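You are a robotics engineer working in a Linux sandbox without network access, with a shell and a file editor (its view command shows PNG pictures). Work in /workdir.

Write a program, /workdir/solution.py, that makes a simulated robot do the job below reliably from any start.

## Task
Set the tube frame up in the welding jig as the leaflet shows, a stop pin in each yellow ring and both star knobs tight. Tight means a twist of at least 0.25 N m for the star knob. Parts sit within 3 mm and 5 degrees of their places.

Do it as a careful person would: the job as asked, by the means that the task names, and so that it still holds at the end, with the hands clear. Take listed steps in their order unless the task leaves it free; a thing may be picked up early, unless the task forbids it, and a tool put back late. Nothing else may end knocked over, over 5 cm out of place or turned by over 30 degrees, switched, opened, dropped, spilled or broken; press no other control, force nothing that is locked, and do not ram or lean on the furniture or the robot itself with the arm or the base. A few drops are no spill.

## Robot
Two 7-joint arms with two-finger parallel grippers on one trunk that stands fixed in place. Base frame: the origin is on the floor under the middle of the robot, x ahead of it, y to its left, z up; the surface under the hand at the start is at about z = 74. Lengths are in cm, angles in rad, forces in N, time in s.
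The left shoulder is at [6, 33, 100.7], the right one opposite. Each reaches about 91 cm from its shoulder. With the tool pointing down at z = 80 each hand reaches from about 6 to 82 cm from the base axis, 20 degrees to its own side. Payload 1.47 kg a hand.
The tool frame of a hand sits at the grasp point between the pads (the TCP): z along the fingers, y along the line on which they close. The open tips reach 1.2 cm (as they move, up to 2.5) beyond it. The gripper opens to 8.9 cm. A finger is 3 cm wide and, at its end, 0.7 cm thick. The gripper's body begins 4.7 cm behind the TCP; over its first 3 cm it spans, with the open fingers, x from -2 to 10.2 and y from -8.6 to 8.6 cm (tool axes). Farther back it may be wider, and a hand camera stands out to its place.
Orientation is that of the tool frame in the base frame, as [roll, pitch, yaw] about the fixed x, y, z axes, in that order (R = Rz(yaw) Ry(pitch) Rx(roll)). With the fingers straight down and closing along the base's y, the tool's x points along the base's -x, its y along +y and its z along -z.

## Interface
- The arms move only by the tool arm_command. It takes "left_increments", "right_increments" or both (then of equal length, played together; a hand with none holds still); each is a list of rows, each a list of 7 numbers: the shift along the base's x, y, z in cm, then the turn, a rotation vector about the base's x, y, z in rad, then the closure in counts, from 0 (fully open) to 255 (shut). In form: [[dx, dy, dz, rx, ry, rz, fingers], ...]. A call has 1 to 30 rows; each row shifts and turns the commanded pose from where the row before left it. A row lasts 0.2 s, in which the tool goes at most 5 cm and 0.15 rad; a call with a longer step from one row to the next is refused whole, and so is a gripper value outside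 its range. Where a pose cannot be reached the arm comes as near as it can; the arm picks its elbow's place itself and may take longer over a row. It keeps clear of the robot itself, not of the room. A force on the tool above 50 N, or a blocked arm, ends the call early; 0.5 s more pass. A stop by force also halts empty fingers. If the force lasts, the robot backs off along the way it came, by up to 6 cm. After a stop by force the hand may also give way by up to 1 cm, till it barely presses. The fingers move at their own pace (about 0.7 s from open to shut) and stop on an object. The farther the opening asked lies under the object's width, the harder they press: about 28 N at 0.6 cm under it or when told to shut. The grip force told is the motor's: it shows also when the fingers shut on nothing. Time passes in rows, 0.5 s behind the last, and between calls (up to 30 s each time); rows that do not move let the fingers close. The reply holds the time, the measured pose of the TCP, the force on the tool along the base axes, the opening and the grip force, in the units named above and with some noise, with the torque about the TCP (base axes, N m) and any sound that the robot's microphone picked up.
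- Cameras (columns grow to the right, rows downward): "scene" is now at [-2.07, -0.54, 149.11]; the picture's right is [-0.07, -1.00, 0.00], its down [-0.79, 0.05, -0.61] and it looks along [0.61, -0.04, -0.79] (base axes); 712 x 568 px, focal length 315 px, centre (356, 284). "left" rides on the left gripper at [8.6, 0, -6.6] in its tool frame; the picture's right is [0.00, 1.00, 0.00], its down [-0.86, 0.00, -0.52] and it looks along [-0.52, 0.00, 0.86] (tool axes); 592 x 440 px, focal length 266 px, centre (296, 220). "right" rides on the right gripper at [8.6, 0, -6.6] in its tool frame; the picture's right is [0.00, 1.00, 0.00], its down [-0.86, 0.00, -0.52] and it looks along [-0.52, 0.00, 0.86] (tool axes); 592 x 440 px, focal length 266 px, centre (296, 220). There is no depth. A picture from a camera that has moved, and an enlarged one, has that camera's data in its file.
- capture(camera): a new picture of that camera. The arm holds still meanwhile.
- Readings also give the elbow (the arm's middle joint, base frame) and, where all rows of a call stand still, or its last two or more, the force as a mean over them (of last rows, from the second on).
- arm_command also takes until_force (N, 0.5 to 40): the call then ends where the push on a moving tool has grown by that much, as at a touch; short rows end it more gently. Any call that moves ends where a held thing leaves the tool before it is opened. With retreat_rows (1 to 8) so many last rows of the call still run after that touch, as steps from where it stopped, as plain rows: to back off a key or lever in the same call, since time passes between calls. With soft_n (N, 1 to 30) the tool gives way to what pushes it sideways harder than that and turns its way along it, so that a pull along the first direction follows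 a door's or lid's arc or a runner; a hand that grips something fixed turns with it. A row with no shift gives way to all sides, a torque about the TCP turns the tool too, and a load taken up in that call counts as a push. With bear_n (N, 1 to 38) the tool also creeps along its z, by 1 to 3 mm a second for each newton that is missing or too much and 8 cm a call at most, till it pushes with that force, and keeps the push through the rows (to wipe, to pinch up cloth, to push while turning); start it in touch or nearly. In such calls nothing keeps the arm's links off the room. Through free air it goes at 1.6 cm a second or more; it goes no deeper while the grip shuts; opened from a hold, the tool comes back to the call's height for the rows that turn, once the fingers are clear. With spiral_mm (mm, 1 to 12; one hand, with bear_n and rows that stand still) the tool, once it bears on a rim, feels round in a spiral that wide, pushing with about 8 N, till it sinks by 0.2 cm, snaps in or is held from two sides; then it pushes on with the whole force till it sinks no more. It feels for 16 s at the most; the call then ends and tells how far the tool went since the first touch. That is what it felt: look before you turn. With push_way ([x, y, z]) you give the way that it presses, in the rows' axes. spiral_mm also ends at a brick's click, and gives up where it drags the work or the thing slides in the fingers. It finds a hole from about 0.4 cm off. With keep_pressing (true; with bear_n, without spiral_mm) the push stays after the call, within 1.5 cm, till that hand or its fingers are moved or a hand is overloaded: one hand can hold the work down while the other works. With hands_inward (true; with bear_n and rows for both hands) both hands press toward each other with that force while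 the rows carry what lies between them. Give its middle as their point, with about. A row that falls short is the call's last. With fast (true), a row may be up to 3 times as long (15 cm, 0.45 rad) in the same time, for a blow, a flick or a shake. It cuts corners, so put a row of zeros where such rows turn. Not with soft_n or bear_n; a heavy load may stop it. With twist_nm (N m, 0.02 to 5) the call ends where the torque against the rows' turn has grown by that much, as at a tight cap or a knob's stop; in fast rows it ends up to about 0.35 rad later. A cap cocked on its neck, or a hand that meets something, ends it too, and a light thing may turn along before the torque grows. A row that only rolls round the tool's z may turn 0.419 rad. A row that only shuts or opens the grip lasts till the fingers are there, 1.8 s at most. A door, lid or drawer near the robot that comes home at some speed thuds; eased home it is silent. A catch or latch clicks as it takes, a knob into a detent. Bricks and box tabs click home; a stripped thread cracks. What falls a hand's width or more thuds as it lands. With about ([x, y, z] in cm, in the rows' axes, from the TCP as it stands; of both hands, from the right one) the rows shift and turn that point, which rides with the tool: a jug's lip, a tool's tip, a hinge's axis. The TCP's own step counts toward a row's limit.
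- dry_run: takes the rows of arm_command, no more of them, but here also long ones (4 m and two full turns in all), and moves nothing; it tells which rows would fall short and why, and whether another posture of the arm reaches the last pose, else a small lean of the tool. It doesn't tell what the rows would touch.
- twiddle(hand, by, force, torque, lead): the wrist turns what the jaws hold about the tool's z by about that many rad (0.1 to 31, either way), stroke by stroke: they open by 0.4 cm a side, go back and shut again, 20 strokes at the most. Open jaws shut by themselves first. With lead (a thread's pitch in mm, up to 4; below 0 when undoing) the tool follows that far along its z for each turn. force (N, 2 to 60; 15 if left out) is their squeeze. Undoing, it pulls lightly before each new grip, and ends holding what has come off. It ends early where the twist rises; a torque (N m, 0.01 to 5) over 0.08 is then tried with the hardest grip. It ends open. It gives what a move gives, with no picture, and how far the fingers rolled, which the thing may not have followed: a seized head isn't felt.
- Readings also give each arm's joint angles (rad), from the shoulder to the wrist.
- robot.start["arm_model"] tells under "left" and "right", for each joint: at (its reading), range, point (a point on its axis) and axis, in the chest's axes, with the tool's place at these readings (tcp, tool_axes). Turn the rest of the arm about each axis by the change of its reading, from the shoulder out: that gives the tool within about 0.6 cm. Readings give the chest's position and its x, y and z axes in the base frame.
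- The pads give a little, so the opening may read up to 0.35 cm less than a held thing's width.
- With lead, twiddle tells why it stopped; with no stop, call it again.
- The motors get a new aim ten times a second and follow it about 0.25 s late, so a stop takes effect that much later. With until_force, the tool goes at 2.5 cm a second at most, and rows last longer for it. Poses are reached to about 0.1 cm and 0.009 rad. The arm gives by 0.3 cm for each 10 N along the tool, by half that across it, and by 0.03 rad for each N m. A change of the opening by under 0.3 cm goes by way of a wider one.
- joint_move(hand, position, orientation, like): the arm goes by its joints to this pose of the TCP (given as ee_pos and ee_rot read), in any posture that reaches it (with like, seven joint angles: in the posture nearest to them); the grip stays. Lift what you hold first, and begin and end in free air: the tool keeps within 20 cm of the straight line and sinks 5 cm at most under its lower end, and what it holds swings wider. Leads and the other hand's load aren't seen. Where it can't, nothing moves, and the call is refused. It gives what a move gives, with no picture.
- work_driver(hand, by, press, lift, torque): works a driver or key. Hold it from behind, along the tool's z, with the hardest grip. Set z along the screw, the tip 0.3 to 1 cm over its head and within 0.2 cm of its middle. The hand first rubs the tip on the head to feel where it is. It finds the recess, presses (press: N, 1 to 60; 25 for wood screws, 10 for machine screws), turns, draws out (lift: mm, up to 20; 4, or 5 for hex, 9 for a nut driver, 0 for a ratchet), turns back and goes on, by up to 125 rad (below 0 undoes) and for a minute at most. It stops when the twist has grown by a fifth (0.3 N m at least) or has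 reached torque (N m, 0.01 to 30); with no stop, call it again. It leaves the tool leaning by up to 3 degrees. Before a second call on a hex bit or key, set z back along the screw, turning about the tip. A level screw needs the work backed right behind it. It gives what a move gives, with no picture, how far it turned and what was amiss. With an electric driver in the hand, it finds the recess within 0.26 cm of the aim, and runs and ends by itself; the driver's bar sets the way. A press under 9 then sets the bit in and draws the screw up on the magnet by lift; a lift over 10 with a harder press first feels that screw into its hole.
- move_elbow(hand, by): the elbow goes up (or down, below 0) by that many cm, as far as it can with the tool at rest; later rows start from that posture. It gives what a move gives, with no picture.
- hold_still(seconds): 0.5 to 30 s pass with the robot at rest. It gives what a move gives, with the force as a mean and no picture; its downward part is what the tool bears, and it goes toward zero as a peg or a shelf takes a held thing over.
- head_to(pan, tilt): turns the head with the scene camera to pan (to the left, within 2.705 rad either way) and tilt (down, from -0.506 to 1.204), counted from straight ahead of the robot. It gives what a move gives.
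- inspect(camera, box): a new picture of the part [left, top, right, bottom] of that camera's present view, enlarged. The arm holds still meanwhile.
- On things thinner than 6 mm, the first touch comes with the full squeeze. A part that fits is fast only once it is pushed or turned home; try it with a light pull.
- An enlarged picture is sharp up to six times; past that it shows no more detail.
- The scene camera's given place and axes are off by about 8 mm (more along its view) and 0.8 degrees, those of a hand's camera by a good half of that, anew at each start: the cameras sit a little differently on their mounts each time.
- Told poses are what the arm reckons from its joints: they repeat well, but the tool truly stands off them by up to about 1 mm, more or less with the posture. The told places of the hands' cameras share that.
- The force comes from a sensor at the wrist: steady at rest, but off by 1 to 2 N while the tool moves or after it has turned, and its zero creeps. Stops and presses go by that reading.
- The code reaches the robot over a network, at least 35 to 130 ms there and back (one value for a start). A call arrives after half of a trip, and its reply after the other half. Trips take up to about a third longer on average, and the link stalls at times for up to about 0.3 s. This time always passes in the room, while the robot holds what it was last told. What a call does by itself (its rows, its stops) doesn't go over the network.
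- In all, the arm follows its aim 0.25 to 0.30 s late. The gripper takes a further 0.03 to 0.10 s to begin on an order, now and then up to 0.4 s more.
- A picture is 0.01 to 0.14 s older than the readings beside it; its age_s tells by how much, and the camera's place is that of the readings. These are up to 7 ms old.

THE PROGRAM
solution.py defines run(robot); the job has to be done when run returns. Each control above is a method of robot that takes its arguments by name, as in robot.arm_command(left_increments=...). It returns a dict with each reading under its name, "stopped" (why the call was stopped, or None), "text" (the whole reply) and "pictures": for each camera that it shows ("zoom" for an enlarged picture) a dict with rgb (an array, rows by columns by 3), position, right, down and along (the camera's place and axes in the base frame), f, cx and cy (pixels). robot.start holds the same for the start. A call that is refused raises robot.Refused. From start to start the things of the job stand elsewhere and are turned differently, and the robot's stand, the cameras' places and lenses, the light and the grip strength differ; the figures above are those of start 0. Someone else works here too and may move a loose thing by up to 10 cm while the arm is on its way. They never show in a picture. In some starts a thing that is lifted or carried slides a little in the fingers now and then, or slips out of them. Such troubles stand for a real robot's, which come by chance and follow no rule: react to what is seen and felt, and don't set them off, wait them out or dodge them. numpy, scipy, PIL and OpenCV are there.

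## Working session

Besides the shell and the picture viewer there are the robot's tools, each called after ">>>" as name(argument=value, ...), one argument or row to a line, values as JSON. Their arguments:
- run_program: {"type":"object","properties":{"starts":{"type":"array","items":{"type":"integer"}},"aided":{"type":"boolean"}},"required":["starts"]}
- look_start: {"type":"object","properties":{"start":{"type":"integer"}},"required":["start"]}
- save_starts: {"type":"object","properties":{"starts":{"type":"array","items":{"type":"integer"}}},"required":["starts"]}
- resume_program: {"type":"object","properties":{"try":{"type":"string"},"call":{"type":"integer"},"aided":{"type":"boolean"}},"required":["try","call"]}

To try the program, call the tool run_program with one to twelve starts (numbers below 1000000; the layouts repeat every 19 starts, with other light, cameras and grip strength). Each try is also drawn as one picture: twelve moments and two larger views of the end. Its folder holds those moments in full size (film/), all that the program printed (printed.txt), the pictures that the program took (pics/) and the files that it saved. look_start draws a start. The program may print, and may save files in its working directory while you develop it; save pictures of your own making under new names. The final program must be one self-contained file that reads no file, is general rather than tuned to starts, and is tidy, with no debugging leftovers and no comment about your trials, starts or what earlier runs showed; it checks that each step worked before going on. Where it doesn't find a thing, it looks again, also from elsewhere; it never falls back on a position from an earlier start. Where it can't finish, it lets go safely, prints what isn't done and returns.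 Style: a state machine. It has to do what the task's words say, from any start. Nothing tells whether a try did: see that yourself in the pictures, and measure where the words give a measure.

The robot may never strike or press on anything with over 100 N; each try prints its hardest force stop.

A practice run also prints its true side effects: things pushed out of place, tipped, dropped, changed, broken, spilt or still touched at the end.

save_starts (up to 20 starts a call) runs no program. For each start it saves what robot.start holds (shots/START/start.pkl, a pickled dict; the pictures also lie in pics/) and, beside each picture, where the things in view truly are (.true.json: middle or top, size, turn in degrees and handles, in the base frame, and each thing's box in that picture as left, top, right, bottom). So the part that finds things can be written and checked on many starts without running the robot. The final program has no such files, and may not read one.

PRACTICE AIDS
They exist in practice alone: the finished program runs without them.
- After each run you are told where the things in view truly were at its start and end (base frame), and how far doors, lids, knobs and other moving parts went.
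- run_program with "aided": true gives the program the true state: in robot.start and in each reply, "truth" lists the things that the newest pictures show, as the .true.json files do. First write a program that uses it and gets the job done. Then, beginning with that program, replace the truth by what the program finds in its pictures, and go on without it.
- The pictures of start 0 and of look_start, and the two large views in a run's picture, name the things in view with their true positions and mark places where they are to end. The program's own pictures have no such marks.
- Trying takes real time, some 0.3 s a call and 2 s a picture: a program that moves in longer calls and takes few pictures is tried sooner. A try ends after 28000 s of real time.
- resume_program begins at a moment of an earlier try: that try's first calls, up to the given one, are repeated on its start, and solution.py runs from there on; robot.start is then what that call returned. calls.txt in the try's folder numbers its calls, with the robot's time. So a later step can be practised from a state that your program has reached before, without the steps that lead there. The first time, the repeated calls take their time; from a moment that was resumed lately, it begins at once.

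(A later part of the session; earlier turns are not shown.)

```bash
cd /workdir && cat src/f_hand.py src/g_plan.py
```

```text
# --------------------------------------------------------------------------
# The hand, and the ways in which it can hold each part
# --------------------------------------------------------------------------

FULL_OPENING = 8.89
PAD = 1.6            # half a pad's width
WRIST_BACK = 24.7    # from the TCP back along the tool to the wrist's offset
WRIST_OFFSET = 7.6
UPPER_ARM, FOREARM = 29.8, 35.1
FOREARM_SKEW = 0.22  # of the axis about which it rolls
ARM_LENGTH = 64.2    # from the shoulder to the wrist, nearly stretched
MAX_SPIN = 2.8
MAX_LEAN = 1.1
CAMERA_ON_TOOL = pose_at((8.6, 0, -6.6), unit([(0, 1, 0), (-0.86, 0, -0.52), (-0.52, 0, 0.86)]).T)


def finger_tip(opening):
    """How far the tips reach beyond the TCP."""
    return np.sqrt(5.5 ** 2 - (opening / 2 - 0.893) ** 2) - 3.004


def along_edges(lofts, step):
    edges = [edge[:2] for loft in lofts for edge in Shape.edges(loft)]
    points = [np.linspace(a, b, int(np.linalg.norm(b - a) / step) + 2) for a, b in edges]
    return np.unique(np.concatenate(points).round(3), axis=0)


class HandModel:
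    """The gripper at one opening, in the tool's frame."""

    def __init__(self, opening):
        half, tip = opening / 2, finger_tip(opening)
        pad = block((-PAD, PAD), (half, half + 0.7), (tip - 3.9, tip))
        backing = np.r_[block((-0.9, 0.9), (half, half + 1.35), (tip - 3.9, tip - 1.6)),
                        block((-0.9, 0.9), (half, half + 0.8), [tip - 1.0])]
        links = np.r_[block((-1.9, 1.9), (1.0, 5.8 + 0.65 * half), (-9.0, tip - 6.8)),
                      block((-1.7, 1.7), (half, half + 2.3), [tip - 3.9])]
        palm = np.r_[block((-3.8, 3.8), (-5.3, 5.3), (-13, -8)), block((-2.3, 3.2), (-5.3, 5.3), [-4.7])]
        plug = block((-5.7, -3), (-2.5, 2.5), (-12, -8))
        camera = block((7.2, 11.3), (-1.7, 1.7), (-11, -6))
        wrist = lathe([(-27, 5.5), (-12, 4.8)], 10)
        pads, backings, links = ([loft, loft * (-1, -1, 1)] for loft in (pad, backing, links))
        fingers = along_edges(pads + backings, 0.75)
        self.fingers = fingers[fingers[:, 2] > tip - 3.3]
        self.body = np.r_[along_edges(links + [palm, plug, camera], 2.6), along_edges([wrist], 5.5)]
        self.jaws = [Hull.around(loft) for loft in pads + backings + links]
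        self.bulk = [Hull.around(loft) for loft in (palm, plug, camera, wrist)]


@lru_cache(maxsize=None)
def hand_model(opening):
    return HandModel(opening)


@dataclass
class Grasps:
    """Tool poses in a part's frame, with what speaks against each."""

    poses: np.ndarray
    costs: np.ndarray
    width: float

    @classmethod
    def listed(cls, entries, width):
        """From (tool axes, point of the part, its place across the pad, its depth behind the tips, cost)."""
        poses = [pose_at(point, axes) @ pose_at((-across, 0, depth - finger_tip(width)))
                 for axes, point, across, depth, _ in entries]
        return cls(np.array(poses), np.array([entry[-1] for entry in entries]), width)

    @classmethod
    def for_round(cls, yaws, tilts, point, width):
        seats = [(0, 1.1), (0, 0.7), (0, 0.35)]
        seats += [(side * across, depth) for side in (1, -1)
                  for across, depth in ((0.5, 0.9), (0.4, 0.35), (0.8, 0.5), (1.25, 0.7))]
        return cls.listed([(tool_axes(yaw, tilt), point, across, depth,
                            abs(across) + 2 * (1.1 - depth) ** 2 + 4 * abs(np.sin(2 * yaw)))
                           for yaw in np.radians(yaws) for tilt in np.radians(tilts) for across, depth in seats], width)

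    @classmethod
    def for_long(cls, offsets, lows, rolls=()):
        """Across a tube or bar, with the pads' lowest corner so low under its middle; rolled ones from its sides."""
        holds = list(itertools.product([0], np.radians([-30, -15, 0, 15, 25, 35, 45, 55]), offsets, lows))
        holds += itertools.product(np.radians(rolls), np.radians([0, 15, 35, 50]), offsets[:5], (0.3, -0.3))
        return cls.listed([(turn(X * roll) @ tool_axes(yaw, tilt), offset * X, 0,
                            (low - PAD * abs(np.sin(tilt))) / np.cos(tilt), (offset / 4) ** 2 + 4 * (lows[0] - low))
                           for yaw in (0, np.pi) for roll, tilt, offset, low in holds], TUBE)


GRASPS = {
    PIN: Grasps.for_round([0], [*range(-135, 136, 15), 22, 37, 52, -38, -52, 78, -78, 128], 0.6 * Z, 2.4),
    LONG: Grasps.for_long([0, 2.5, -2.5, 5, -5, 7.5, -7.5, 9.7, -9.7], [0.9, 0.3, -0.25], [90, -90]),
    SHORT: Grasps.for_long([0, 1.5, -1.5, 3, -3, 4.5, -4.5], [0.9, 0.3, -0.25], [90, -90]),
    CROSS: Grasps.for_long([0, 1.7, 3.4, 4.3], [0.9, 0.3, -0.25]),
    CLAMP: Grasps.for_long([0, 2, 4, 7], [0.36], [90]),
    KNOB: Grasps.for_round([90, -90, 78, -78, 102, -102],
                           [-45, -33, -15, 0, 15, 25, 35, 45, 55, 62, 90, -90, 123, 135, -135], 0 * Z, 4.3),
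}


def between_pads(points):
    """Those of the points, in the tool's frame, on which the pads can close."""
    return points[(abs(points[:, 0]) < PAD) & (points[:, 2] < finger_tip(TUBE))]


def pinches(part):
    """Any tool poses at which the pads meet the part at opposite spots, each with an opening and a cost."""
    points, radius = carry(part.pose, part.kind.shape.points), part.kind.shape.radius
    for yaw, tilt, aside, depth in itertools.product(
            np.arange(36) * ROUND / 36, (0, 0.35, 0.7), (0, 0.3, -0.3, 0.6, -0.6), (0.7, 0.1, -0.5, -1.1)):
        axes = tool_axes(heading(part.pose[:3, 0]) + yaw, tilt)
        tool = pose_at(part.pose[:3, 3] + axes @ (aside * radius, 0, depth - finger_tip(TUBE)), axes)
        pinched = between_pads(carry(inverse(tool), points))
        if len(pinched) and 0.9 < np.ptp(pinched[:, 1]) < 5:
            sides = pinched[:, 1].min(), pinched[:, 1].max()
            pinched = pinched[pinched[:, 2] < finger_tip(TUBE) - 0.3]
            spots = (pinched[abs(pinched[:, 1] - side) < 0.08, ::2] for side in sides)
            skew = cdist(*spots).min(initial=np.inf) / np.ptp(sides)
            if skew < 0.45:
                opening = np.ceil(2 * np.ptp(sides) + 1.2) / 2
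                yield shifted(tool, np.mean(sides) * axes[:, 1]), opening, 10 * skew + 3 * abs(aside) - 2 * depth


def drawn_back(tool, distance):
    """The tool moved off what it grips, as straight up as its pads allow."""
    closing = tool[:3, 1]
    return shifted(tool, distance * unit(Z - closing[2] * closing))


def placed_by(poses, points):
    return np.swapaxes(poses[:, :3, :3] @ points.T, 1, 2) + poses[:, None, :3, 3]


def wall_gaps(points):
    """How far each set of points keeps from the back wall and from the side wall."""
    return np.stack([BACK_WALL - points[..., 0].max(-1), points[..., 1].min(-1) - SIDE_WALL], -1)


def posture(tools, shoulder):
    """For tool poses: the lean as a level vector, and the spin, counted from the way out from the shoulder."""
    side, ahead = tools[..., :3, 0], tools[..., :3, 2]
    level_side = side + ahead * side[..., 2:] / np.maximum(1 - ahead[..., 2:], 1e-6)
    lean = unit(ahead * (1, 1, 0)) * np.arccos(np.clip(-ahead[..., 2:], -1, 1))
    return lean, wrap(heading(level_side) - heading(tools[..., :3, 3] - shoulder))


def wrist_of(tools, shoulder):
    ahead = tools[..., :3, 2]
    back = tools[..., :3, 3] - WRIST_BACK * ahead
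    return back - WRIST_OFFSET * unit(np.cross(ahead, np.cross(Z, back - shoulder)))


def wrist_bend(ahead, wrist):
    """How far the tool points under the forearm's line with the elbow up; the wrist may flip where that is none."""
    stretch = np.linalg.norm(wrist, axis=-1, keepdims=True)
    fold = np.arccos(np.clip((stretch ** 2 + FOREARM ** 2 - UPPER_ARM ** 2) / (2 * stretch * FOREARM), -1, 1))
    dip = fold + FOREARM_SKEW - np.arcsin(wrist[..., 2:] / stretch)
    return -(ahead * (unit(wrist * (1, 1, 0)) * np.sin(dip) + Z * np.cos(dip))).sum(-1)


def strain(tools, shoulder):
    """How awkward each tool pose is for the arm; infinite where it is out of reach."""
    lean, spin = posture(tools, shoulder)
    lean, wrist = np.linalg.norm(lean, axis=-1), wrist_of(tools, shoulder) - shoulder
    stretch, out = np.linalg.norm(wrist, axis=-1), np.linalg.norm(wrist[..., :2], axis=-1)
    bend, off_wall = wrist_bend(tools[..., :3, 2], wrist), wrist[..., 1] + shoulder[1] - SIDE_WALL
    excesses = (stretch - 60) / 3, (30 - out) / 8, (20 - wrist[..., 0]) / 3, (16 - off_wall) / 2, (0.3 - bend) / 0.22
    cost = 2 * lean ** 2 + 0.1 * spin ** 2 + 8 * abs(tools[..., 2, 1]) + (np.maximum(excesses, 0) ** 2).sum(0)
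    possible = stretch < ARM_LENGTH, out > 15, off_wall > 13, abs(spin) < MAX_SPIN, lean < MAX_LEAN, bend > -0.25
    return np.where(np.all(possible, axis=0), cost, np.inf)


def crowding(tools, opening, terrain, shoulder):
    """How near each tool pose brings the hand to other things; infinite where it touches."""
    hand = hand_model(opening)
    cost = np.zeros(len(tools))
    fingers = placed_by(tools, hand.fingers)
    for margin, price in ((0.125, np.inf), (0.25, 2.0), (0.5, 1.0), (1.0, 0.4)):
        cost += np.where((fingers[..., 2] < terrain.height(fingers, margin) + 0.2).any(1), price, 0)
    free = np.isfinite(cost)
    forearm = wrist_of(tools[free], shoulder)[:, None] + ring_of(3.5, -5.5, 6)
    body = np.concatenate([placed_by(tools[free], hand.body), forearm], 1)
    for margin, price in ((0.5, np.inf), (1.0, 1.0), (2.0, 0.3)):
        close = (body[..., 2] < terrain.height(body, margin) + margin).any(1) | (wall_gaps(body) < 1 + margin).any(1)
        cost[free] += np.where(close, price, 0)
    return cost

# --------------------------------------------------------------------------
# Choosing what to move, and how
# --------------------------------------------------------------------------

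HOVER = {PIN: 3.1, LONG: 2.9, SHORT: 3.2, CROSS: 3.1, CLAMP: 3.9, KNOB: 1.95}
PIN_DROP = 0.8
THREAD = 0.75  # a knob comes down so far as it is screwed on
RELAY_PRICE = 3.5
OPENING_SLACKS = ((1.6, 0.0), (0.9, 0.5), (0.5, 1.5))  # wider than the part by, price

# How a part can be put down to be taken afresh: turned so when let go, from so high, to come to lie so.
PUT_FLAT = [(FLAT, 0.0, FLAT)]
PUT_MITRED = PUT_FLAT + [way for side in (ON_SIDE, ON_SIDE.T)
                         for way in ((side, 0.0, side), (turn(0.39 * rotvec_of(side)), 0.4, FLAT))]
LAY_BYS = {PIN: PUT_FLAT + [(ON_END, PIN_DROP, ON_END)], LONG: PUT_MITRED, SHORT: PUT_MITRED, CROSS: PUT_FLAT,
           CLAMP: PUT_FLAT + [(ON_SIDE, 0.0, ON_SIDE), (turn(X * 0.73), 0.45, FLAT)],
           KNOB: PUT_FLAT + [(ON_SIDE, 0.4, ON_SIDE)]}


@dataclass
class Holds:
    """For each of a kind's grasps, the best way for one arm to take it at one pose."""

    costs: np.ndarray
    tools: np.ndarray
    openings: np.ndarray

    @classmethod
    def at(cls, kind, pose, terrain, arm):
        grasps = GRASPS[kind]
        alike = np.array([pose @ pose_at(0, symmetry) for symmetry in kind.symmetries])
        tools = alike[:, None] @ grasps.poses
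        costs = np.repeat(arm.strain(tools)[None], len(OPENING_SLACKS), 0)
        within = np.isfinite(costs[0])
        for layer, (slack, price) in zip(costs, OPENING_SLACKS):
            crowded = crowding(tools[within], grasps.width + slack, terrain, arm.shoulder)
            layer[within] += price + crowded
            layer[~within] = np.inf
            within[within] = crowded > 0.5
        each = np.arange(len(grasps.costs))
        slack, symmetry = np.unravel_index(costs.reshape(-1, len(each)).argmin(0), costs.shape[:2])
        return cls(costs[slack, symmetry, each], tools[symmetry, each], grasps.width + np.array(OPENING_SLACKS)[slack, 0])


@dataclass
class Stop:
    """Where a part is set down from hover above, at most drop short of that, and how it then lies."""

    seat: np.ndarray
    hover: float
    drop: float
    rest: np.ndarray
    final: bool = False

    @classmethod
    def in_jig(cls, kind, place):
        seat = shifted(place, THREAD * Z) if kind is KNOB else place
        return cls(seat, HOVER[kind], PIN_DROP if kind is PIN else 0.0, seat, final=True)

    @property
    def fall(self):
        return (self.rest - self.seat)[:3, 3]

    @property
    def topples(self):
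        return self.fall[2] < -0.1


@dataclass
class Move:
    """One part taken by one arm at the tool pose pick and let go at put."""

    cost: float = np.inf
    part: Thing = None
    arm: "Arm" = None
    pick: np.ndarray = None
    put: np.ndarray = None
    openings: tuple = ()
    stop: Stop = None


def cheapest(moves):
    return min(moves, key=lambda move: move.cost, default=Move())


def levelled(kind, pose):
    """A pin's pose spun about its own axis so that its y is level."""
    if kind is not PIN:
        return pose
    axis = pose[:3, 2]
    lean = np.arccos(np.clip(axis[2], -1, 1))
    return pose_at(pose[:3, 3], turn(Z * heading(axis) * (np.sin(lean) > 0.01)) @ turn(Y * lean))


def free_spot(footprint, terrain, arms):
    """A point of the bench between the arms round which there is room for the footprint, or None."""
    between = (-20, np.mean([arm.shoulder[1] for arm in arms]), TABLE)
    spots = np.mgrid[-31:-16:1.0, -40:41:1.0, TABLE:TABLE + 1].reshape(3, -1).T
    spots = spots[np.argsort(np.linalg.norm((spots - between) * (1.5, 1, 1), axis=1))]
    under = spots[:, None] + footprint
    crowded = sum(((terrain.height(under, margin) > TABLE) | ~on_bench(under, margin)).any(1) for margin in (1, 2, 4))
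    return spots[crowded.argmin()] if crowded.min() < 3 else None


class Planner:
    """Plans for one arrangement of the things; beginning with a parked arm costs parked_price."""

    def __init__(self, things, arms, used_stops=(), parked_price=0.3):
        self.things, self.arms, self.used_stops, self.parked_price = things, arms, used_stops, parked_price
        self.terrains, self.known = {}, {}

    def terrain(self, without=None):
        if without not in self.terrains:
            self.terrains[without] = Terrain(solids_of(t for t in self.things if t is not without))
        return self.terrains[without]

    def holds(self, part, pose, arm):
        without = part if apart(part.pose, pose) < 2 * part.kind.shape.radius + 3 else None
        key = part.kind, pose.tobytes(), arm, without
            self.known[key] = Holds.at(part.kind, levelled(part.kind, pose), self.terrain(without), arm)

    def move(self, part, start, stop):
        moves = []
        for arm in self.arms:
            take, leave = self.holds(part, start, arm), self.holds(part, shifted(stop.seat, stop.drop * Z), arm)
            costs = GRASPS[part.kind].costs + take.costs + leave.costs
            if start is part.pose:
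                costs += 30 * max(SURE - part.support, 0) + arm.parked * self.parked_price
            best = costs.argmin()
            moves.append(Move(costs[best], part, arm, take.tools[best], leave.tools[best],
                              (take.openings[best], leave.openings[best]), stop))
        return cheapest(moves)

    def lay_bys(self, kind):
        """Stops on the free bench, from which a part can be taken afresh."""
            self.known[kind] = []
            for (held, drop, lying), yaw in itertools.product(LAY_BYS[kind], spins(Z, 8)):
                if kind in SMALL and held is FLAT and yaw[0, 0] < 1:
                    continue
                seat, rest = (pose_at(Z * kind.shape.drop(rotation), yaw @ rotation) for rotation in (held, lying))
                pivot = kind.shape.points[(kind.shape.points @ held[2]).argmin()]
                toppling = (carry(seat, pivot) - carry(rest, pivot)) * (1, 1, 0)
                hand = np.outer((3, 6, 9), unit(toppling))
                spot = free_spot(np.r_[carry(seat, kind.shape.points[::7]), hand], self.terrain(), self.arms)
                if spot is not None:
                    self.known[kind].append(Stop(shifted(seat, spot), 1.5 + drop, drop, shifted(rest, spot + toppling)))
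        return self.known[kind]

    def covering(self, part):
        """The parts that lie on this one."""
        top = carry(part.pose, 0.8 * part.kind.shape.points) + 0.7 * Z
        return [t for t in self.things if t.kind in ORDER and t.pose[2, 3] > part.pose[2, 3] + 1 and t.holds_any(top)]

    def blocking(self, part, place):
        """The other loose parts that lie at that place."""
        points = carry(place, part.kind.shape.points[::3] * (0.8, 0.9, 0.9)) + np.array([0, 2, 4])[:, None, None] * Z
        return [t for t in self.things if t.kind in ORDER and t is not part and not t.placed and t.holds_any(points)]

    def toward(self, part, start, place, relays=2):
        """The first of the moves that take the part to its place, with the cost of them all."""
        moves = [self.move(part, start, Stop.in_jig(part.kind, place))]
        if relays and moves[0].cost > RELAY_PRICE + 1:
            for stop in self.lay_bys(part.kind):
                first = self.move(part, start, stop)
                repeats = sum(angle_between(stop.seat, used.seat) < 0.1 for used in self.used_stops)
                cost = first.cost + RELAY_PRICE * (1 + repeats)
                if cost < cheapest(moves).cost:
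                    moves.append(replace(first, cost=cost + self.toward(part, stop.rest, place, relays - 1).cost))
        return cheapest(moves)

    def next_move(self, parts, places):
        """Share the parts out among the places, and begin with the easiest."""
        moves = [[Move() if self.blocking(part, place) else self.toward(part, part.pose, place) for place in places]
                 for part in parts]
        costs = np.reshape([[min(move.cost, 1e3) for move in row] for row in moves], (len(parts), len(places)))
        return cheapest(moves[i][j] for i, j in zip(*linear_sum_assignment(costs)))

    def pluck(self, part):
        """The best pinch for a part that is only to be laid aside."""
        return cheapest(Move(cost + arm.strain(tool) + crowding(tool[None], opening, self.terrain(part), arm.shoulder)[0],
                             part, arm, tool, openings=(opening,))
                        for tool, opening, cost in pinches(part) for arm in self.arms)

    def shove(self, part, places):
        """The cheapest push along the bench after which the part can be taken."""
        shape, moves = part.kind.shape, []
        core = carry(part.pose, shape.points[::3] * (1, 0.8, 0.8))
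        azimuth = 0.0 if part.kind in SMALL else heading(part.pose[:3, 0])
        for way in ring_of(1.0, 0, 8 if part.kind in SMALL else 4) @ turn(Z * azimuth).T:
            for distance in (3.0, 6.0, 10.0, 15.0, 20.0):
                swept = core + np.arange(0.5, distance + 0.5, 0.5)[:, None, None] * way
                end = shifted(part.pose, distance * way)
                if (swept[..., 2] < self.terrain(part).height(swept)).any() or not on_bench(swept, 3.0).all():
                    break
                push = cheapest(self.push(part, way, distance, arm) for arm in self.arms)
                if push.cost < cheapest(moves).cost:
                    later = Thing(part.kind, end)
                    planner = Planner([later if t is part else t for t in self.things], self.arms)
                    moves.append(replace(push, cost=push.cost + 0.2 * distance + planner.next_move([later], places).cost))
        return cheapest(moves)

    def push(self, part, way, distance, arm):
        """Where the fingers come down behind the part, and where they end."""
        body = carry(part.pose, part.kind.shape.points) - part.pose[:3, 3]
        across = np.cross(Z, way)
        opening = 4.0 if np.ptp(body @ across) > 8 else 0.0
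        rear = part.pose[:3, 3] + way * (body @ way).min() + Z * (body[:, 2].min() + min(np.ptp(body[:, 2]), TUBE) / 2)
        ways = []
        for yaw, tilt in itertools.product(np.arange(0, 4, 2 if opening else 1) * np.pi / 2, (0, 0.3, 0.55, 0.7, 0.8, 0.9)):
            axes = tool_axes(heading(way) + yaw, tilt)
            tips = hand_model(opening).fingers @ axes.T
            tips = tips[tips[:, 2] < tips[:, 2].min() + 0.1]
            touching = rear - (tips @ way).max() * way - tips[:, 2].min() * Z
            ways += [(pose_at(touching + aside * across - back * way, axes), back, 2 * abs(aside) + 0.3 * back)
                     for back in (0.7, 1.2, 1.7, 2.3, 3.0) for aside in (0, 0.5, -0.5, 1, -1)]
        starts, backs, prices = map(np.array, zip(*ways))
        costs = prices + crowding(starts, opening, self.terrain(), arm.shoulder) + arm.strain(starts)
        ends = starts.copy()
        for _ in range(12):
            ends[:, :3, 3] += np.outer(backs + distance, way) / 12
            costs += (crowding(ends, opening, self.terrain(part), arm.shoulder) + arm.strain(ends)) / 12
        best = costs.argmin()
        return Move(costs[best], part, arm, starts[best], ends[best], (opening, opening))
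```

```bash
cd /workdir && cat src/h_arm.py
```

```text
# --------------------------------------------------------------------------
# The robot
# --------------------------------------------------------------------------


class Setback(Exception):
    """A step did not turn out as planned."""


class Link:
    """Makes the robot's calls and keeps its latest readings."""

    def __init__(self, robot):
        self.robot, self.readings = robot, dict(robot.start)

    def call(self, control, **arguments):
        try:
            reply = getattr(self.robot, control)(**arguments)
        except self.robot.Refused as refusal:
            raise Setback(f"{control} was refused: {refusal}") from refusal
        self.readings.update(reply)
        return reply

    def picture(self, camera, box=None):
        if box is None:
            return self.call("capture", camera=camera)["pictures"][camera]
        return self.call("inspect", camera=camera, box=np.round(box).astype(int).tolist())["pictures"]["zoom"]


def paced(poses, step):
    """One pose for each row of a move through these poses that starts and ends gently."""
    twists = [twist_between(a, b) for a, b in itertools.pairwise(poses)]
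    marks = np.cumsum([0] + [max(np.linalg.norm(t[:3]) / step, np.linalg.norm(t[3:]) / 0.14, 1e-6) for t in twists])
    count = int(marks[-1]) + (3 if marks[-1] > 0.4 else 1)
    speeds = np.minimum(np.minimum(np.arange(count) + 1, count - np.arange(count)), 3)
    places = np.interp(speeds.cumsum() / speeds.sum() * marks[-1], marks, np.arange(len(marks))) * (1 - 1e-9)
    return [nudged(poses[int(place)], place % 1 * twists[int(place)]) for place in places]


class Arm:
    """One arm with its gripper and camera; poses are in the jig's frame."""

    def __init__(self, link, name):
        self.link, self.name, self.side = link, name, 1 if name == "left" else -1
        self.mount, self.frame, self.usual_frame = np.zeros(6), np.eye(4), np.eye(4)
        self.lens = link.readings["pictures"][name]
        self.opening, self.shunned = FULL_OPENING, []
        self.parked = self.fell_short = False

    def reading(self, name):
        return self.link.readings[f"{self.name}_{name}"]

    @property
    def told(self):
        return pose_at(self.reading("ee_pos"), Rotation.from_euler("xyz", self.reading("ee_rot")).as_matrix())

    @property
    def pose(self):
        return self.frame @ self.told

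    @property
    def shoulder(self):
        return carry(self.usual_frame, np.add(self.link.readings["chest position"], (6, 33 * self.side, 0)))

    @property
    def model(self):
        return hand_model(round(self.reading("width"), 1))

    def strain(self, tools):
        """As strain, and dearer round the poses at which something went wrong."""
        cost = strain(tools, self.shoulder)
        for pose in self.shunned:
            unlike = np.linalg.norm((tools - pose)[..., :3, :] / (0.5, 0.5, 0.5, 2.0), axis=(-2, -1))
            cost = cost + 4 * np.exp(-unlike ** 2)
        return cost

    def follow(self, poses, **options):
        """Go through the poses, one a row; gives why that ended early, or None."""
        back = self.frame[:3, :3]
        closure = round(255 * (1 - min(self.opening / FULL_OPENING, 1)))
        rows = [(twist_between(a, b).reshape(2, 3) @ back).round(5).ravel().tolist() + [closure]
                for a, b in itertools.pairwise([self.pose, *poses])]
        for first in range(0, len(rows), 30):
            reply = self.link.call("arm_command", **{f"{self.name}_increments": rows[first:first + 30]}, **options)
            if reply["stopped"]:
                trace("stopped", reply["stopped"], self.reading("ft_force"), twist_between(poses[-1], self.pose))
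                return reply["stopped"]
        return None

    def go(self, *legs, step=4.5):
        """Move freely along each list of poses in turn."""
        poses = [self.pose]
        for leg in legs:
            poses += paced([poses[-1], *leg], step)
        stopped = self.follow(poses[1:] + poses[-1:] * 2)
        if stopped:
            raise Setback(f"the {self.name} arm was stopped: {stopped}")
        if apart(self.pose, poses[-1]) > 0.7 or angle_between(self.pose, poses[-1]) > 0.06:
            trace("short", twist_between(poses[-1], self.pose), self.reading("joint angles"))
            self.shunned.append(poses[-1])
            self.fell_short = True
            raise Setback(f"the {self.name} arm fell short")

    def settle(self, pose):
        """Close in on a pose nearby."""
        for leeway in (1, 1.5, 2):
            if apart(self.pose, pose) > 0.04 * leeway or angle_between(self.pose, pose) > 0.004 * leeway:
                self.go([pose], step=2.0)
        trace("settled", twist_between(pose, self.pose) * [1, 1, 1, 57, 57, 57])

    def feel(self, poses, force, step=0.45):
        """Move slowly till the push has grown by force; gives how far short of the end that was."""
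        self.follow(paced([self.pose, *poses], step) + poses[-1:], until_force=force)
        return apart(self.pose, poses[-1])

    def set_fingers(self, opening):
        self.opening = opening
        self.follow([self.pose] * 3)
        return self.reading("width")

    def travel(self, goal, terrain, load=np.zeros((0, 3)), land=True):
        """Go over whatever is in the way, no higher than it takes; load is points in the tool's frame."""
        hands = self.model, hand_model(round(max(self.opening, self.reading("width")), 1))
        points = np.concatenate([load] + [np.r_[hand.fingers, hand.body] for hand in hands])
        start, routes = self.pose, []
        (lean0, spin0), (lean1, spin1) = posture(start, self.shoulder), posture(goal, self.shoulder)
        length = apart(start, goal) + 12 * (abs(spin1 - spin0) + np.linalg.norm(lean1 - lean0))
        shares = np.linspace(0, 1, int(length / 1.5) + 2)
        ramps = 0.6 * length * abs(shares - shares[:, None])
        for bulge in (0, 0.15, 0.3):
            poses = []
            for share in shares:
                position = (1 - share) * start[:3, 3] + share * goal[:3, 3] - X * bulge * length * np.sin(np.pi * share)
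                yaw = heading(position - self.shoulder) + spin0 + share * (spin1 - spin0)
                poses.append(pose_at(position, turn(np.cross(lean0 + share * (lean1 - lean0), Z)) @ tool_axes(yaw)))
            poses = np.array(poses)
            poses[:, :2, 3] += (np.maximum(1.5 - wall_gaps(placed_by(poses, points)), 0) - ramps[..., None]).max(1) * (-1, 1)
            swept = placed_by(poses, points)
            needs = np.maximum((terrain.height(swept, 1.75) + 1.5 - swept[..., 2]).max(1), 0)
            poses[:, 2, 3] += (needs - ramps).max(1)
            routes.append((needs.max() + 12 * bulge + np.minimum(strain(poses, self.shoulder), 30).mean(), list(poses)))
        route = min(routes, key=lambda entry: entry[0])[1]
        trace("travel", self.name, goal[:3, 3], "top", max(p[2, 3] for p in route), "ends", route[0][2, 3] - start[2, 3], route[-1][2, 3] - goal[2, 3])
        self.go(route[:1], route[1:], *[[goal]] * land, step=3.5 if len(load) else 4.5)
        trace("joints", self.reading("joint angles"), self.reading("elbow"))

    def rise(self, height):
        """Go straight up to that height, and toward the shoulder where the arm doesn't manage that."""
        for inward in (0, 0, 6, 6):
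            if self.pose[2, 3] < height - 1:
                way = inward * unit((self.shoulder - self.pose[:3, 3]) * (1, 1, 0)) + Z * (height - self.pose[2, 3])
                self.follow(paced([self.pose, shifted(self.pose, way)], 2.0))

    def swing(self, position, joints):
        self.link.call("joint_move", hand=self.name, position=position, orientation=[np.pi, 0.0, 0.0], like=joints)
        if np.linalg.norm(self.told[:3, 3] - position) > 3:
            raise Setback(f"the {self.name} arm did not get to its waiting place")

    def park(self):
        """Lift the hand out of the other arm's way and out of the scene camera's view."""
        if not self.parked:
            self.swing([27.0, 42.0 * self.side, 123.0], [-0.4, -0.64, 0.0, 1.82, 0.0, 1.97, -0.4])
            self.parked = True

    def unpark(self):
        self.parked = self.fell_short = False
        self.swing([60.0, 27.0 * self.side, 101.0], [0.1, 0.15, 0.0, 1.7, 0.0, 1.3, 0.1])

    @property
    def ready_pose(self):
        return self.frame @ pose_at((60.0, 27.0 * self.side, 101.0), tool_axes(0))

    @property
    def contorted(self):
        joints = np.array(self.reading("joint angles"))
        return self.fell_short or abs(joints[[0, 2, 4]]).max() > 1.7 or joints[5] < 0.1

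    def look(self, points=None, margin=3.0):
        """A view from the hand, enlarged round the points if there are any."""
        box = None if points is None else self.view_of(self.lens).box_around(points, margin)
        return self.view_of(self.link.picture(self.name, box))

    def view_of(self, picture):
        """The picture as taken from where the tool now is."""
        placed = dict(zip(("right", "down", "along", "position"), (self.told @ CAMERA_ON_TOOL)[:3].T))
        return View(picture | placed, self.mount, self.frame, [hull.at(self.pose) for hull in self.model.jaws])

    def sight_jig(self, view, centre, solids):
        """Tie the arm's frame afresh to the holes that show round centre; gives the view in that frame."""
        moves = freedoms(0.3 * np.eye(3), np.diag([0.004, 0.004, 0.008]))
        moves[:, :3] -= np.cross(moves[:, 3:], centre)
        match = fit(PLATE_FACE, np.eye(4), [view], moves, solids)
        trace("jig", carry(match.pose, centre) - centre, 57 * rotvec_of(match.pose[:3, :3]), match.support, match.seen)
        if match.support > 0.35:
            self.frame = inverse(match.pose) @ self.frame
        return self.view_of(view.picture)


class Head:
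    """The scene camera."""

    def __init__(self, link):
        self.link, self.mount, self.frame = link, np.zeros(6), np.eye(4)
        self.lens = link.readings["pictures"]["scene"]

    def view_of(self, picture, screens=()):
        return View(picture, self.mount, self.frame, screens)

    def look(self, points, margin=3.0, arm=None):
        screens = [hull.at(arm.pose) for hull in arm.model.jaws + arm.model.bulk] if arm else []
        return self.view_of(self.link.picture("scene", self.view_of(self.lens).box_around(points, margin)), screens)

    def panorama(self):
        """The whole bench, put together from enlarged pictures."""
        whole = self.view_of(self.lens)
        bench = np.mgrid[TABLE_X[0]:TABLE_X[1], TABLE_Y[0]:TABLE_Y[1] + 1, TABLE:2:4].reshape(3, -1).T
        pixels = whole.project(bench[whole.frames(bench, 0)])
        size = np.round(whole.size * max(whole.f / 1450, 1 / 6))

        def starts(values, span):
            return np.linspace(values.min(), values.max() - span, int(np.ptp(values) // (span - 4)) + 1)

        tiles = []
        for top in starts(pixels[:, 1], size[1]):
            for left in starts(pixels[abs(pixels[:, 1] - top - size[1] / 2) < size[1] / 2, 0], size[0]):
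                corner = np.clip(np.round((left, top)), 0, whole.size - size)
                tiles.append(self.link.picture("scene", np.r_[corner, corner + size]))
        return self.view_of(stitched(tiles))
```

```bash
cd /workdir && sed -n 1,290p src/i_job.py
```

```text
# --------------------------------------------------------------------------
# The state machine
# --------------------------------------------------------------------------

BENCH_HEIGHT = 74.0  # roughly; the hand cameras measure it
# A mitred tube comes down so far aside along its y, and slides home between these heights.
LEAD_IN = {LONG: (0.25, 0.6, 0.3), SHORT: (-0.2, 1.7, 0.8)}
KNOB_TORQUE = 0.45
SEEK_SPOTS = [(15, 8), (15, -12), (0, 25), (26, 32), (5, 50), (-24, 42), (-5, 0), (-26, 0),
              (0, -27), (26, -32), (5, -48), (-24, -42)]
MAX_SETBACKS = 30
MAX_MOVES = 90
MAX_SEARCHES = 5


class State(Enum):
    CALIBRATE = auto()
    SURVEY = auto()
    CHOOSE = auto()
    SEEK = auto()
    APPROACH = auto()
    GRIP = auto()
    CARRY = auto()
    LOWER = auto()
    RELEASE = auto()
    SHOVE = auto()
    PLUCK = auto()
    RESEAT = auto()
    TIGHTEN = auto()
    RECOVER = auto()
    FINISH = auto()
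    END = auto()


class JigJob:
    """Each state is a method of the same name that gives the next state."""

    def __init__(self, robot):
        self.link = Link(robot)
        self.head = Head(self.link)
        self.arms = [Arm(self.link, "left"), Arm(self.link, "right")]
        self.things = []
        self.phantoms = []     # sightings that a close look has disproved
        self.used_stops = []   # where the present part has been put down on its way
        self.doubted = []      # parts that seem to be in place, but need a close look
        self.move = Move()
        self.held = None       # the carried part's pose in the tool's frame
        self.seat = None       # where that part is to be set down
        self.calibrated = False
        self.surveyed = False  # nothing was touched since the last survey
        self.setbacks = self.moves = self.searches = 0

    def run(self):
        state = State.CALIBRATE
        while state is not State.END:
            trace("==", state.name, self.link.readings["clock"])
            try:
                state = getattr(self, state.name.lower())()
            except Setback as setback:
                print(f"{state.name.lower()}: {setback}")
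                self.setbacks += 1
                state = State.RECOVER if self.setbacks < MAX_SETBACKS + 3 else State.END
        for task in self.undone():
            print("Not done:", task)

    # What is known

    def open_places(self, kind):
        return [place for place in kind.places if not any(t.kind is kind and t.sits_at(place) for t in self.things)]

    def loose(self, kind):
        return [t for t in self.things if t.kind is kind and not t.placed]

    def slack_knobs(self):
        return [t for t in self.things if t.kind is KNOB and t.placed and not t.tight]

    def undone(self):
        tasks = [f"{len(self.open_places(kind))} x {kind.name} not in place" for kind in ORDER if self.open_places(kind)]
        return tasks + ["star knob not tight"] * len(self.slack_knobs())

    def next_kind(self):
        return next((kind for kind in ORDER if self.open_places(kind)), None)

    def solids(self, without=None):
        return solids_of(t for t in self.things if t is not without)

    def terrain(self, without=None):
        return Terrain(self.solids(without))

    def clear_away(self, but=None):
        """Park every arm but that one, and make that one ready."""
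        for arm in self.arms:
            arm.frame = arm.usual_frame
            if not arm.parked and arm.contorted:
                arm.rise(20.0)
                arm.unpark()
            if not arm.parked and arm is not but:
                arm.travel(arm.ready_pose, self.terrain())
                arm.park()
        if but and but.parked:
            but.unpark()

    # Finding things

    def calibrate(self):
        for arm in self.arms:
            arm.park()
        plate, picture = self.sight_plate()
        plates = []
        for arm in self.arms:
            arm.frame = arm.usual_frame = inverse(plate)
            self.clear_away(but=arm)
            result = calibrate(self.calibration_pictures(arm), plate, 3.0)
            if result is None:
                raise Setback(f"the {arm.name} camera does not make out the jig")
            arm.mount, arm.usual_frame = result[0], inverse(result[1])
            plates.append(result[1])
        self.clear_away()
        result = calibrate([picture], nudged(plates[0], twist_between(*plates) / 2), 0.001)
        if result is None:
            raise Setback("the cameras disagree about the jig")
        self.head.mount, self.head.frame = result[0], inverse(result[1])
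        self.calibrated = True
        return State.SURVEY

    def sight_plate(self):
        """The plate's rough pose in the base frame, and an enlarged picture of it."""
        z = BENCH_HEIGHT - TABLE
        for pan in (0.0, 0.6, -0.6):
            self.link.call("head_to", pan=pan, tilt=0.92)
            self.head.lens = self.link.picture("scene")
            for distance, bearing in itertools.product((60, 35, 85), (0, 0.5, -0.5)):
                view = self.head.look(turn(Z * (pan + bearing))[None] @ (distance, 0, z), 28.0)
                rings = view.on_level(ring_pixels(view, z), z)
                if len(rings):
                    view = self.head.look(rings.mean(0)[None], 23.0)
                    plate = find_plate([view], z)
                    if plate is not None:
                        return plate, view.picture
        raise Setback("the jig is not to be seen")

    def calibration_pictures(self, arm):
        outward = unit(-arm.shoulder * (1, 1, 0))
        middle = -outward * max(6, np.hypot(*arm.shoulder[:2]) - 61)
        pictures = []
        for aside, height, spin, tilt in ((10, 18, -1.7, 0), (10, 13, 0, 0), (-10, 13, 0, 0), (-10, 18, 1.7, 0),
                                          (0, 13, 0.7, 0), (0, 12, 1.4, 0.65)):
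            position = middle + arm.side * aside * np.cross(Z, outward) + height * Z
            arm.go([pose_at(position, tool_axes(heading(outward) + arm.side * spin, tilt))])
            self.link.call("hold_still", seconds=0.6)
            pictures.append(arm.look().picture)
        return pictures

    def survey(self):
        """Look the whole bench over: check what is in place, and find everything else anew."""
        self.clear_away()
        view = self.head.panorama()
        placed = [t for t in self.things if t.placed]
        kept = [part for part in placed if still_shows(part, view, solids_of(t for t in placed if t is not part))]
        search = Search(view, kept, self.phantoms)
        search.find({kind: max(len(kind.places), 1) - sum(t.kind is kind for t in kept) for kind in KINDS})
        trace("lost", *[(t.kind.name, t.pose[:3, 3], t in kept) for t in placed if t not in kept or not t.placed])
        self.things, self.surveyed = search.things, True
        self.doubted += [t for t in self.things if t.placed and t not in kept]
        sketch("survey", [view], [(t.kind.shape, t.pose) for t in self.things])
        trace("found", *[(t.kind.name, t.pose[:3, 3], t.pose[2, 2], t.support) for t in self.things if t not in kept])
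        return State.CHOOSE

    def seek(self):
        """Look for the next part with the hand cameras, where the scene camera may not see it."""
        kind, sightings = self.next_kind(), []
        self.searches += 1
        self.things = [t for t in self.things if t not in self.loose(kind)]
        for spot in SEEK_SPOTS:
            arm = min(self.arms, key=lambda arm: abs(arm.shoulder[1] - spot[1]))
            self.clear_away(but=arm)
            sightings += self.look_around(arm, np.r_[spot, TABLE], kind)
            if any(part.support > SURE for part in sightings):
                break
        if not sightings:
            self.phantoms = []
            return State.SURVEY
        self.things.append(max(sightings, key=lambda part: part.support))
        return State.CHOOSE

    def look_around(self, arm, spot, kind):
        """Search round a spot from a hand's breadth or two above it; lists the part if one is there."""
        axes = [tool_axes(heading(spot - arm.shoulder), tilt) for tilt in (0.2, 0.5, 0.8)]
        poses = np.array([pose_at(spot - a @ (-2.8, 0, 12.2), a) for a in axes])
        arm.opening = FULL_OPENING
        arm.travel(poses[arm.strain(poses).argmin()], self.terrain(), land=False)
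        view = arm.look()
        found = Search(view, self.things, self.phantoms).find({kind: 1})
        sketch("around", [view], [(t.kind.shape, t.pose) for t in found])
        trace("around", spot, *[(t.pose[:3, 3], t.pose[:3, 2], t.support) for t in found])
        return found

    # Choosing

    def choose(self):
        kind = self.next_kind()
        if self.setbacks >= MAX_SETBACKS or self.moves >= MAX_MOVES:
            return State.FINISH
        if kind is None:
            return State.TIGHTEN if self.slack_knobs() else State.FINISH if self.surveyed else State.SURVEY
        new_stage = kind in (LONG, CLAMP) and self.move.part and self.move.part.kind is not kind
        if new_stage and not self.surveyed:
            return State.SURVEY
        self.doubted = [t for t in self.doubted if t in self.things and t.placed]
        if self.doubted:
            return State.RESEAT
        planner, places = Planner(self.things, self.arms, self.used_stops), self.open_places(kind)
        parts = [part for part in self.loose(kind) if not planner.covering(part)]
        if self.adopt(planner.next_move(parts, places)):
            return State.APPROACH
        if not self.surveyed:
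            return State.SURVEY
        if self.adopt(cheapest(planner.shove(part, places) for part in parts)):
            return State.SHOVE
        in_the_way = [t for part in self.loose(kind) for place in places
                      for t in planner.covering(part) + planner.blocking(part, place)]
        if self.adopt(cheapest(planner.pluck(t) for t in set(in_the_way or parts) if not t.tight)):
            return State.PLUCK
        return State.SEEK if self.searches < MAX_SEARCHES else State.FINISH

    def adopt(self, move):
        """Make that the present move, if it is a possible one."""
        if move.cost < np.inf:
            self.move = move
        return move.cost < np.inf

    # Fetching

    def approach(self):
        """Measure the part from close by, and plan its move again with that."""
        part, arm = self.move.part, self.move.arm
        trace("move", part.kind.name, arm.name, self.move.cost, self.move.stop.final, part.pose[:3, 3], part.pose[:3, 2], "to", self.move.stop.seat[:3, 3], self.move.stop.seat[:3, 2])
        if not self.examine():
            return State.CHOOSE
        planner = Planner(self.things, self.arms, self.used_stops, parked_price=3.0)
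        places = self.open_places(part.kind)
        if self.move.stop.final:
            places = [place for place in places if apart(place, self.move.stop.seat) < 2]
        if not places or part.placed:
            return State.CHOOSE
        return State.GRIP if self.adopt(planner.next_move([part], places)) and self.move.arm is arm else State.CHOOSE

    def pluck(self):
        """Pinch a part that is wedged or in the way, to lay it aside."""
        part, arm = self.move.part, self.move.arm
        trace("pluck", part.kind.name, arm.name, self.move.cost, part.pose[:3, 3], part.pose[:3, 2])
        ready = self.examine() and self.adopt(Planner(self.things, [arm]).pluck(part))
        return State.GRIP if ready else State.CHOOSE

    def reseat(self):
        """Measure a placed part from close by; a tube is set in afresh unless it lies just right."""
        part = self.doubted.pop()
        place = part.nearest_place

        def planned(arms):
            return self.adopt(Planner(self.things, arms).toward(part, part.pose, place, relays=0))

        astray = planned(self.arms) and self.examine() and part.kind in TUBES and apart(part.pose, place) > 0.12
        return State.GRIP if astray and planned([self.move.arm]) else State.CHOOSE

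    def examine(self):
        """Refine the part's pose from above; False if it lies otherwise than was thought."""
        part, kind = self.move.part, self.move.part.kind
        self.moves += 1
        self.clear_away(but=self.move.arm)
        views, solids, starts = self.close_views(), self.solids(part), [part.pose]
        if not lies_square(kind, part.pose):
            rolls = (0, 0.4, -0.4) if kind in SLENDER else (0,)
            starts = [nudged(part.pose, np.r_[np.multiply(part.sight, depth), roll * part.pose[:3, 0]])
                      for depth in range(-3, 4) for roll in rolls]
        match = max((fit(kind.shape, start, views, resting_moves(kind, start, 0.7), solids) for start in starts),
                    key=lambda match: merit(kind, match))
        match = fit(kind.shape, match.pose, views, resting_moves(kind, match.pose, 0.5), solids)
        trace("examined", twist_between(part.pose, match.pose) * [1, 1, 1, 57, 57, 57], match.support, match.ends, match.seen)
        sketch("examine", views, [(kind.shape, match.pose)])
        if shows_in_place(kind, match) if Thing(kind, match.pose).placed else match.beats(LIKELY):
            part.pose, part.support = match.pose, 1.0
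            return True
        self.things.remove(part)
        found = self.look_around(self.move.arm, part.pose[:3, 3], kind)
        self.phantoms.append(part)
        if not found or found[0].support < LIKELY or apart(found[0].pose, part.pose) > 3:
            raise Setback(f"the {kind.name} is not where it was seen")
        self.things += found
```

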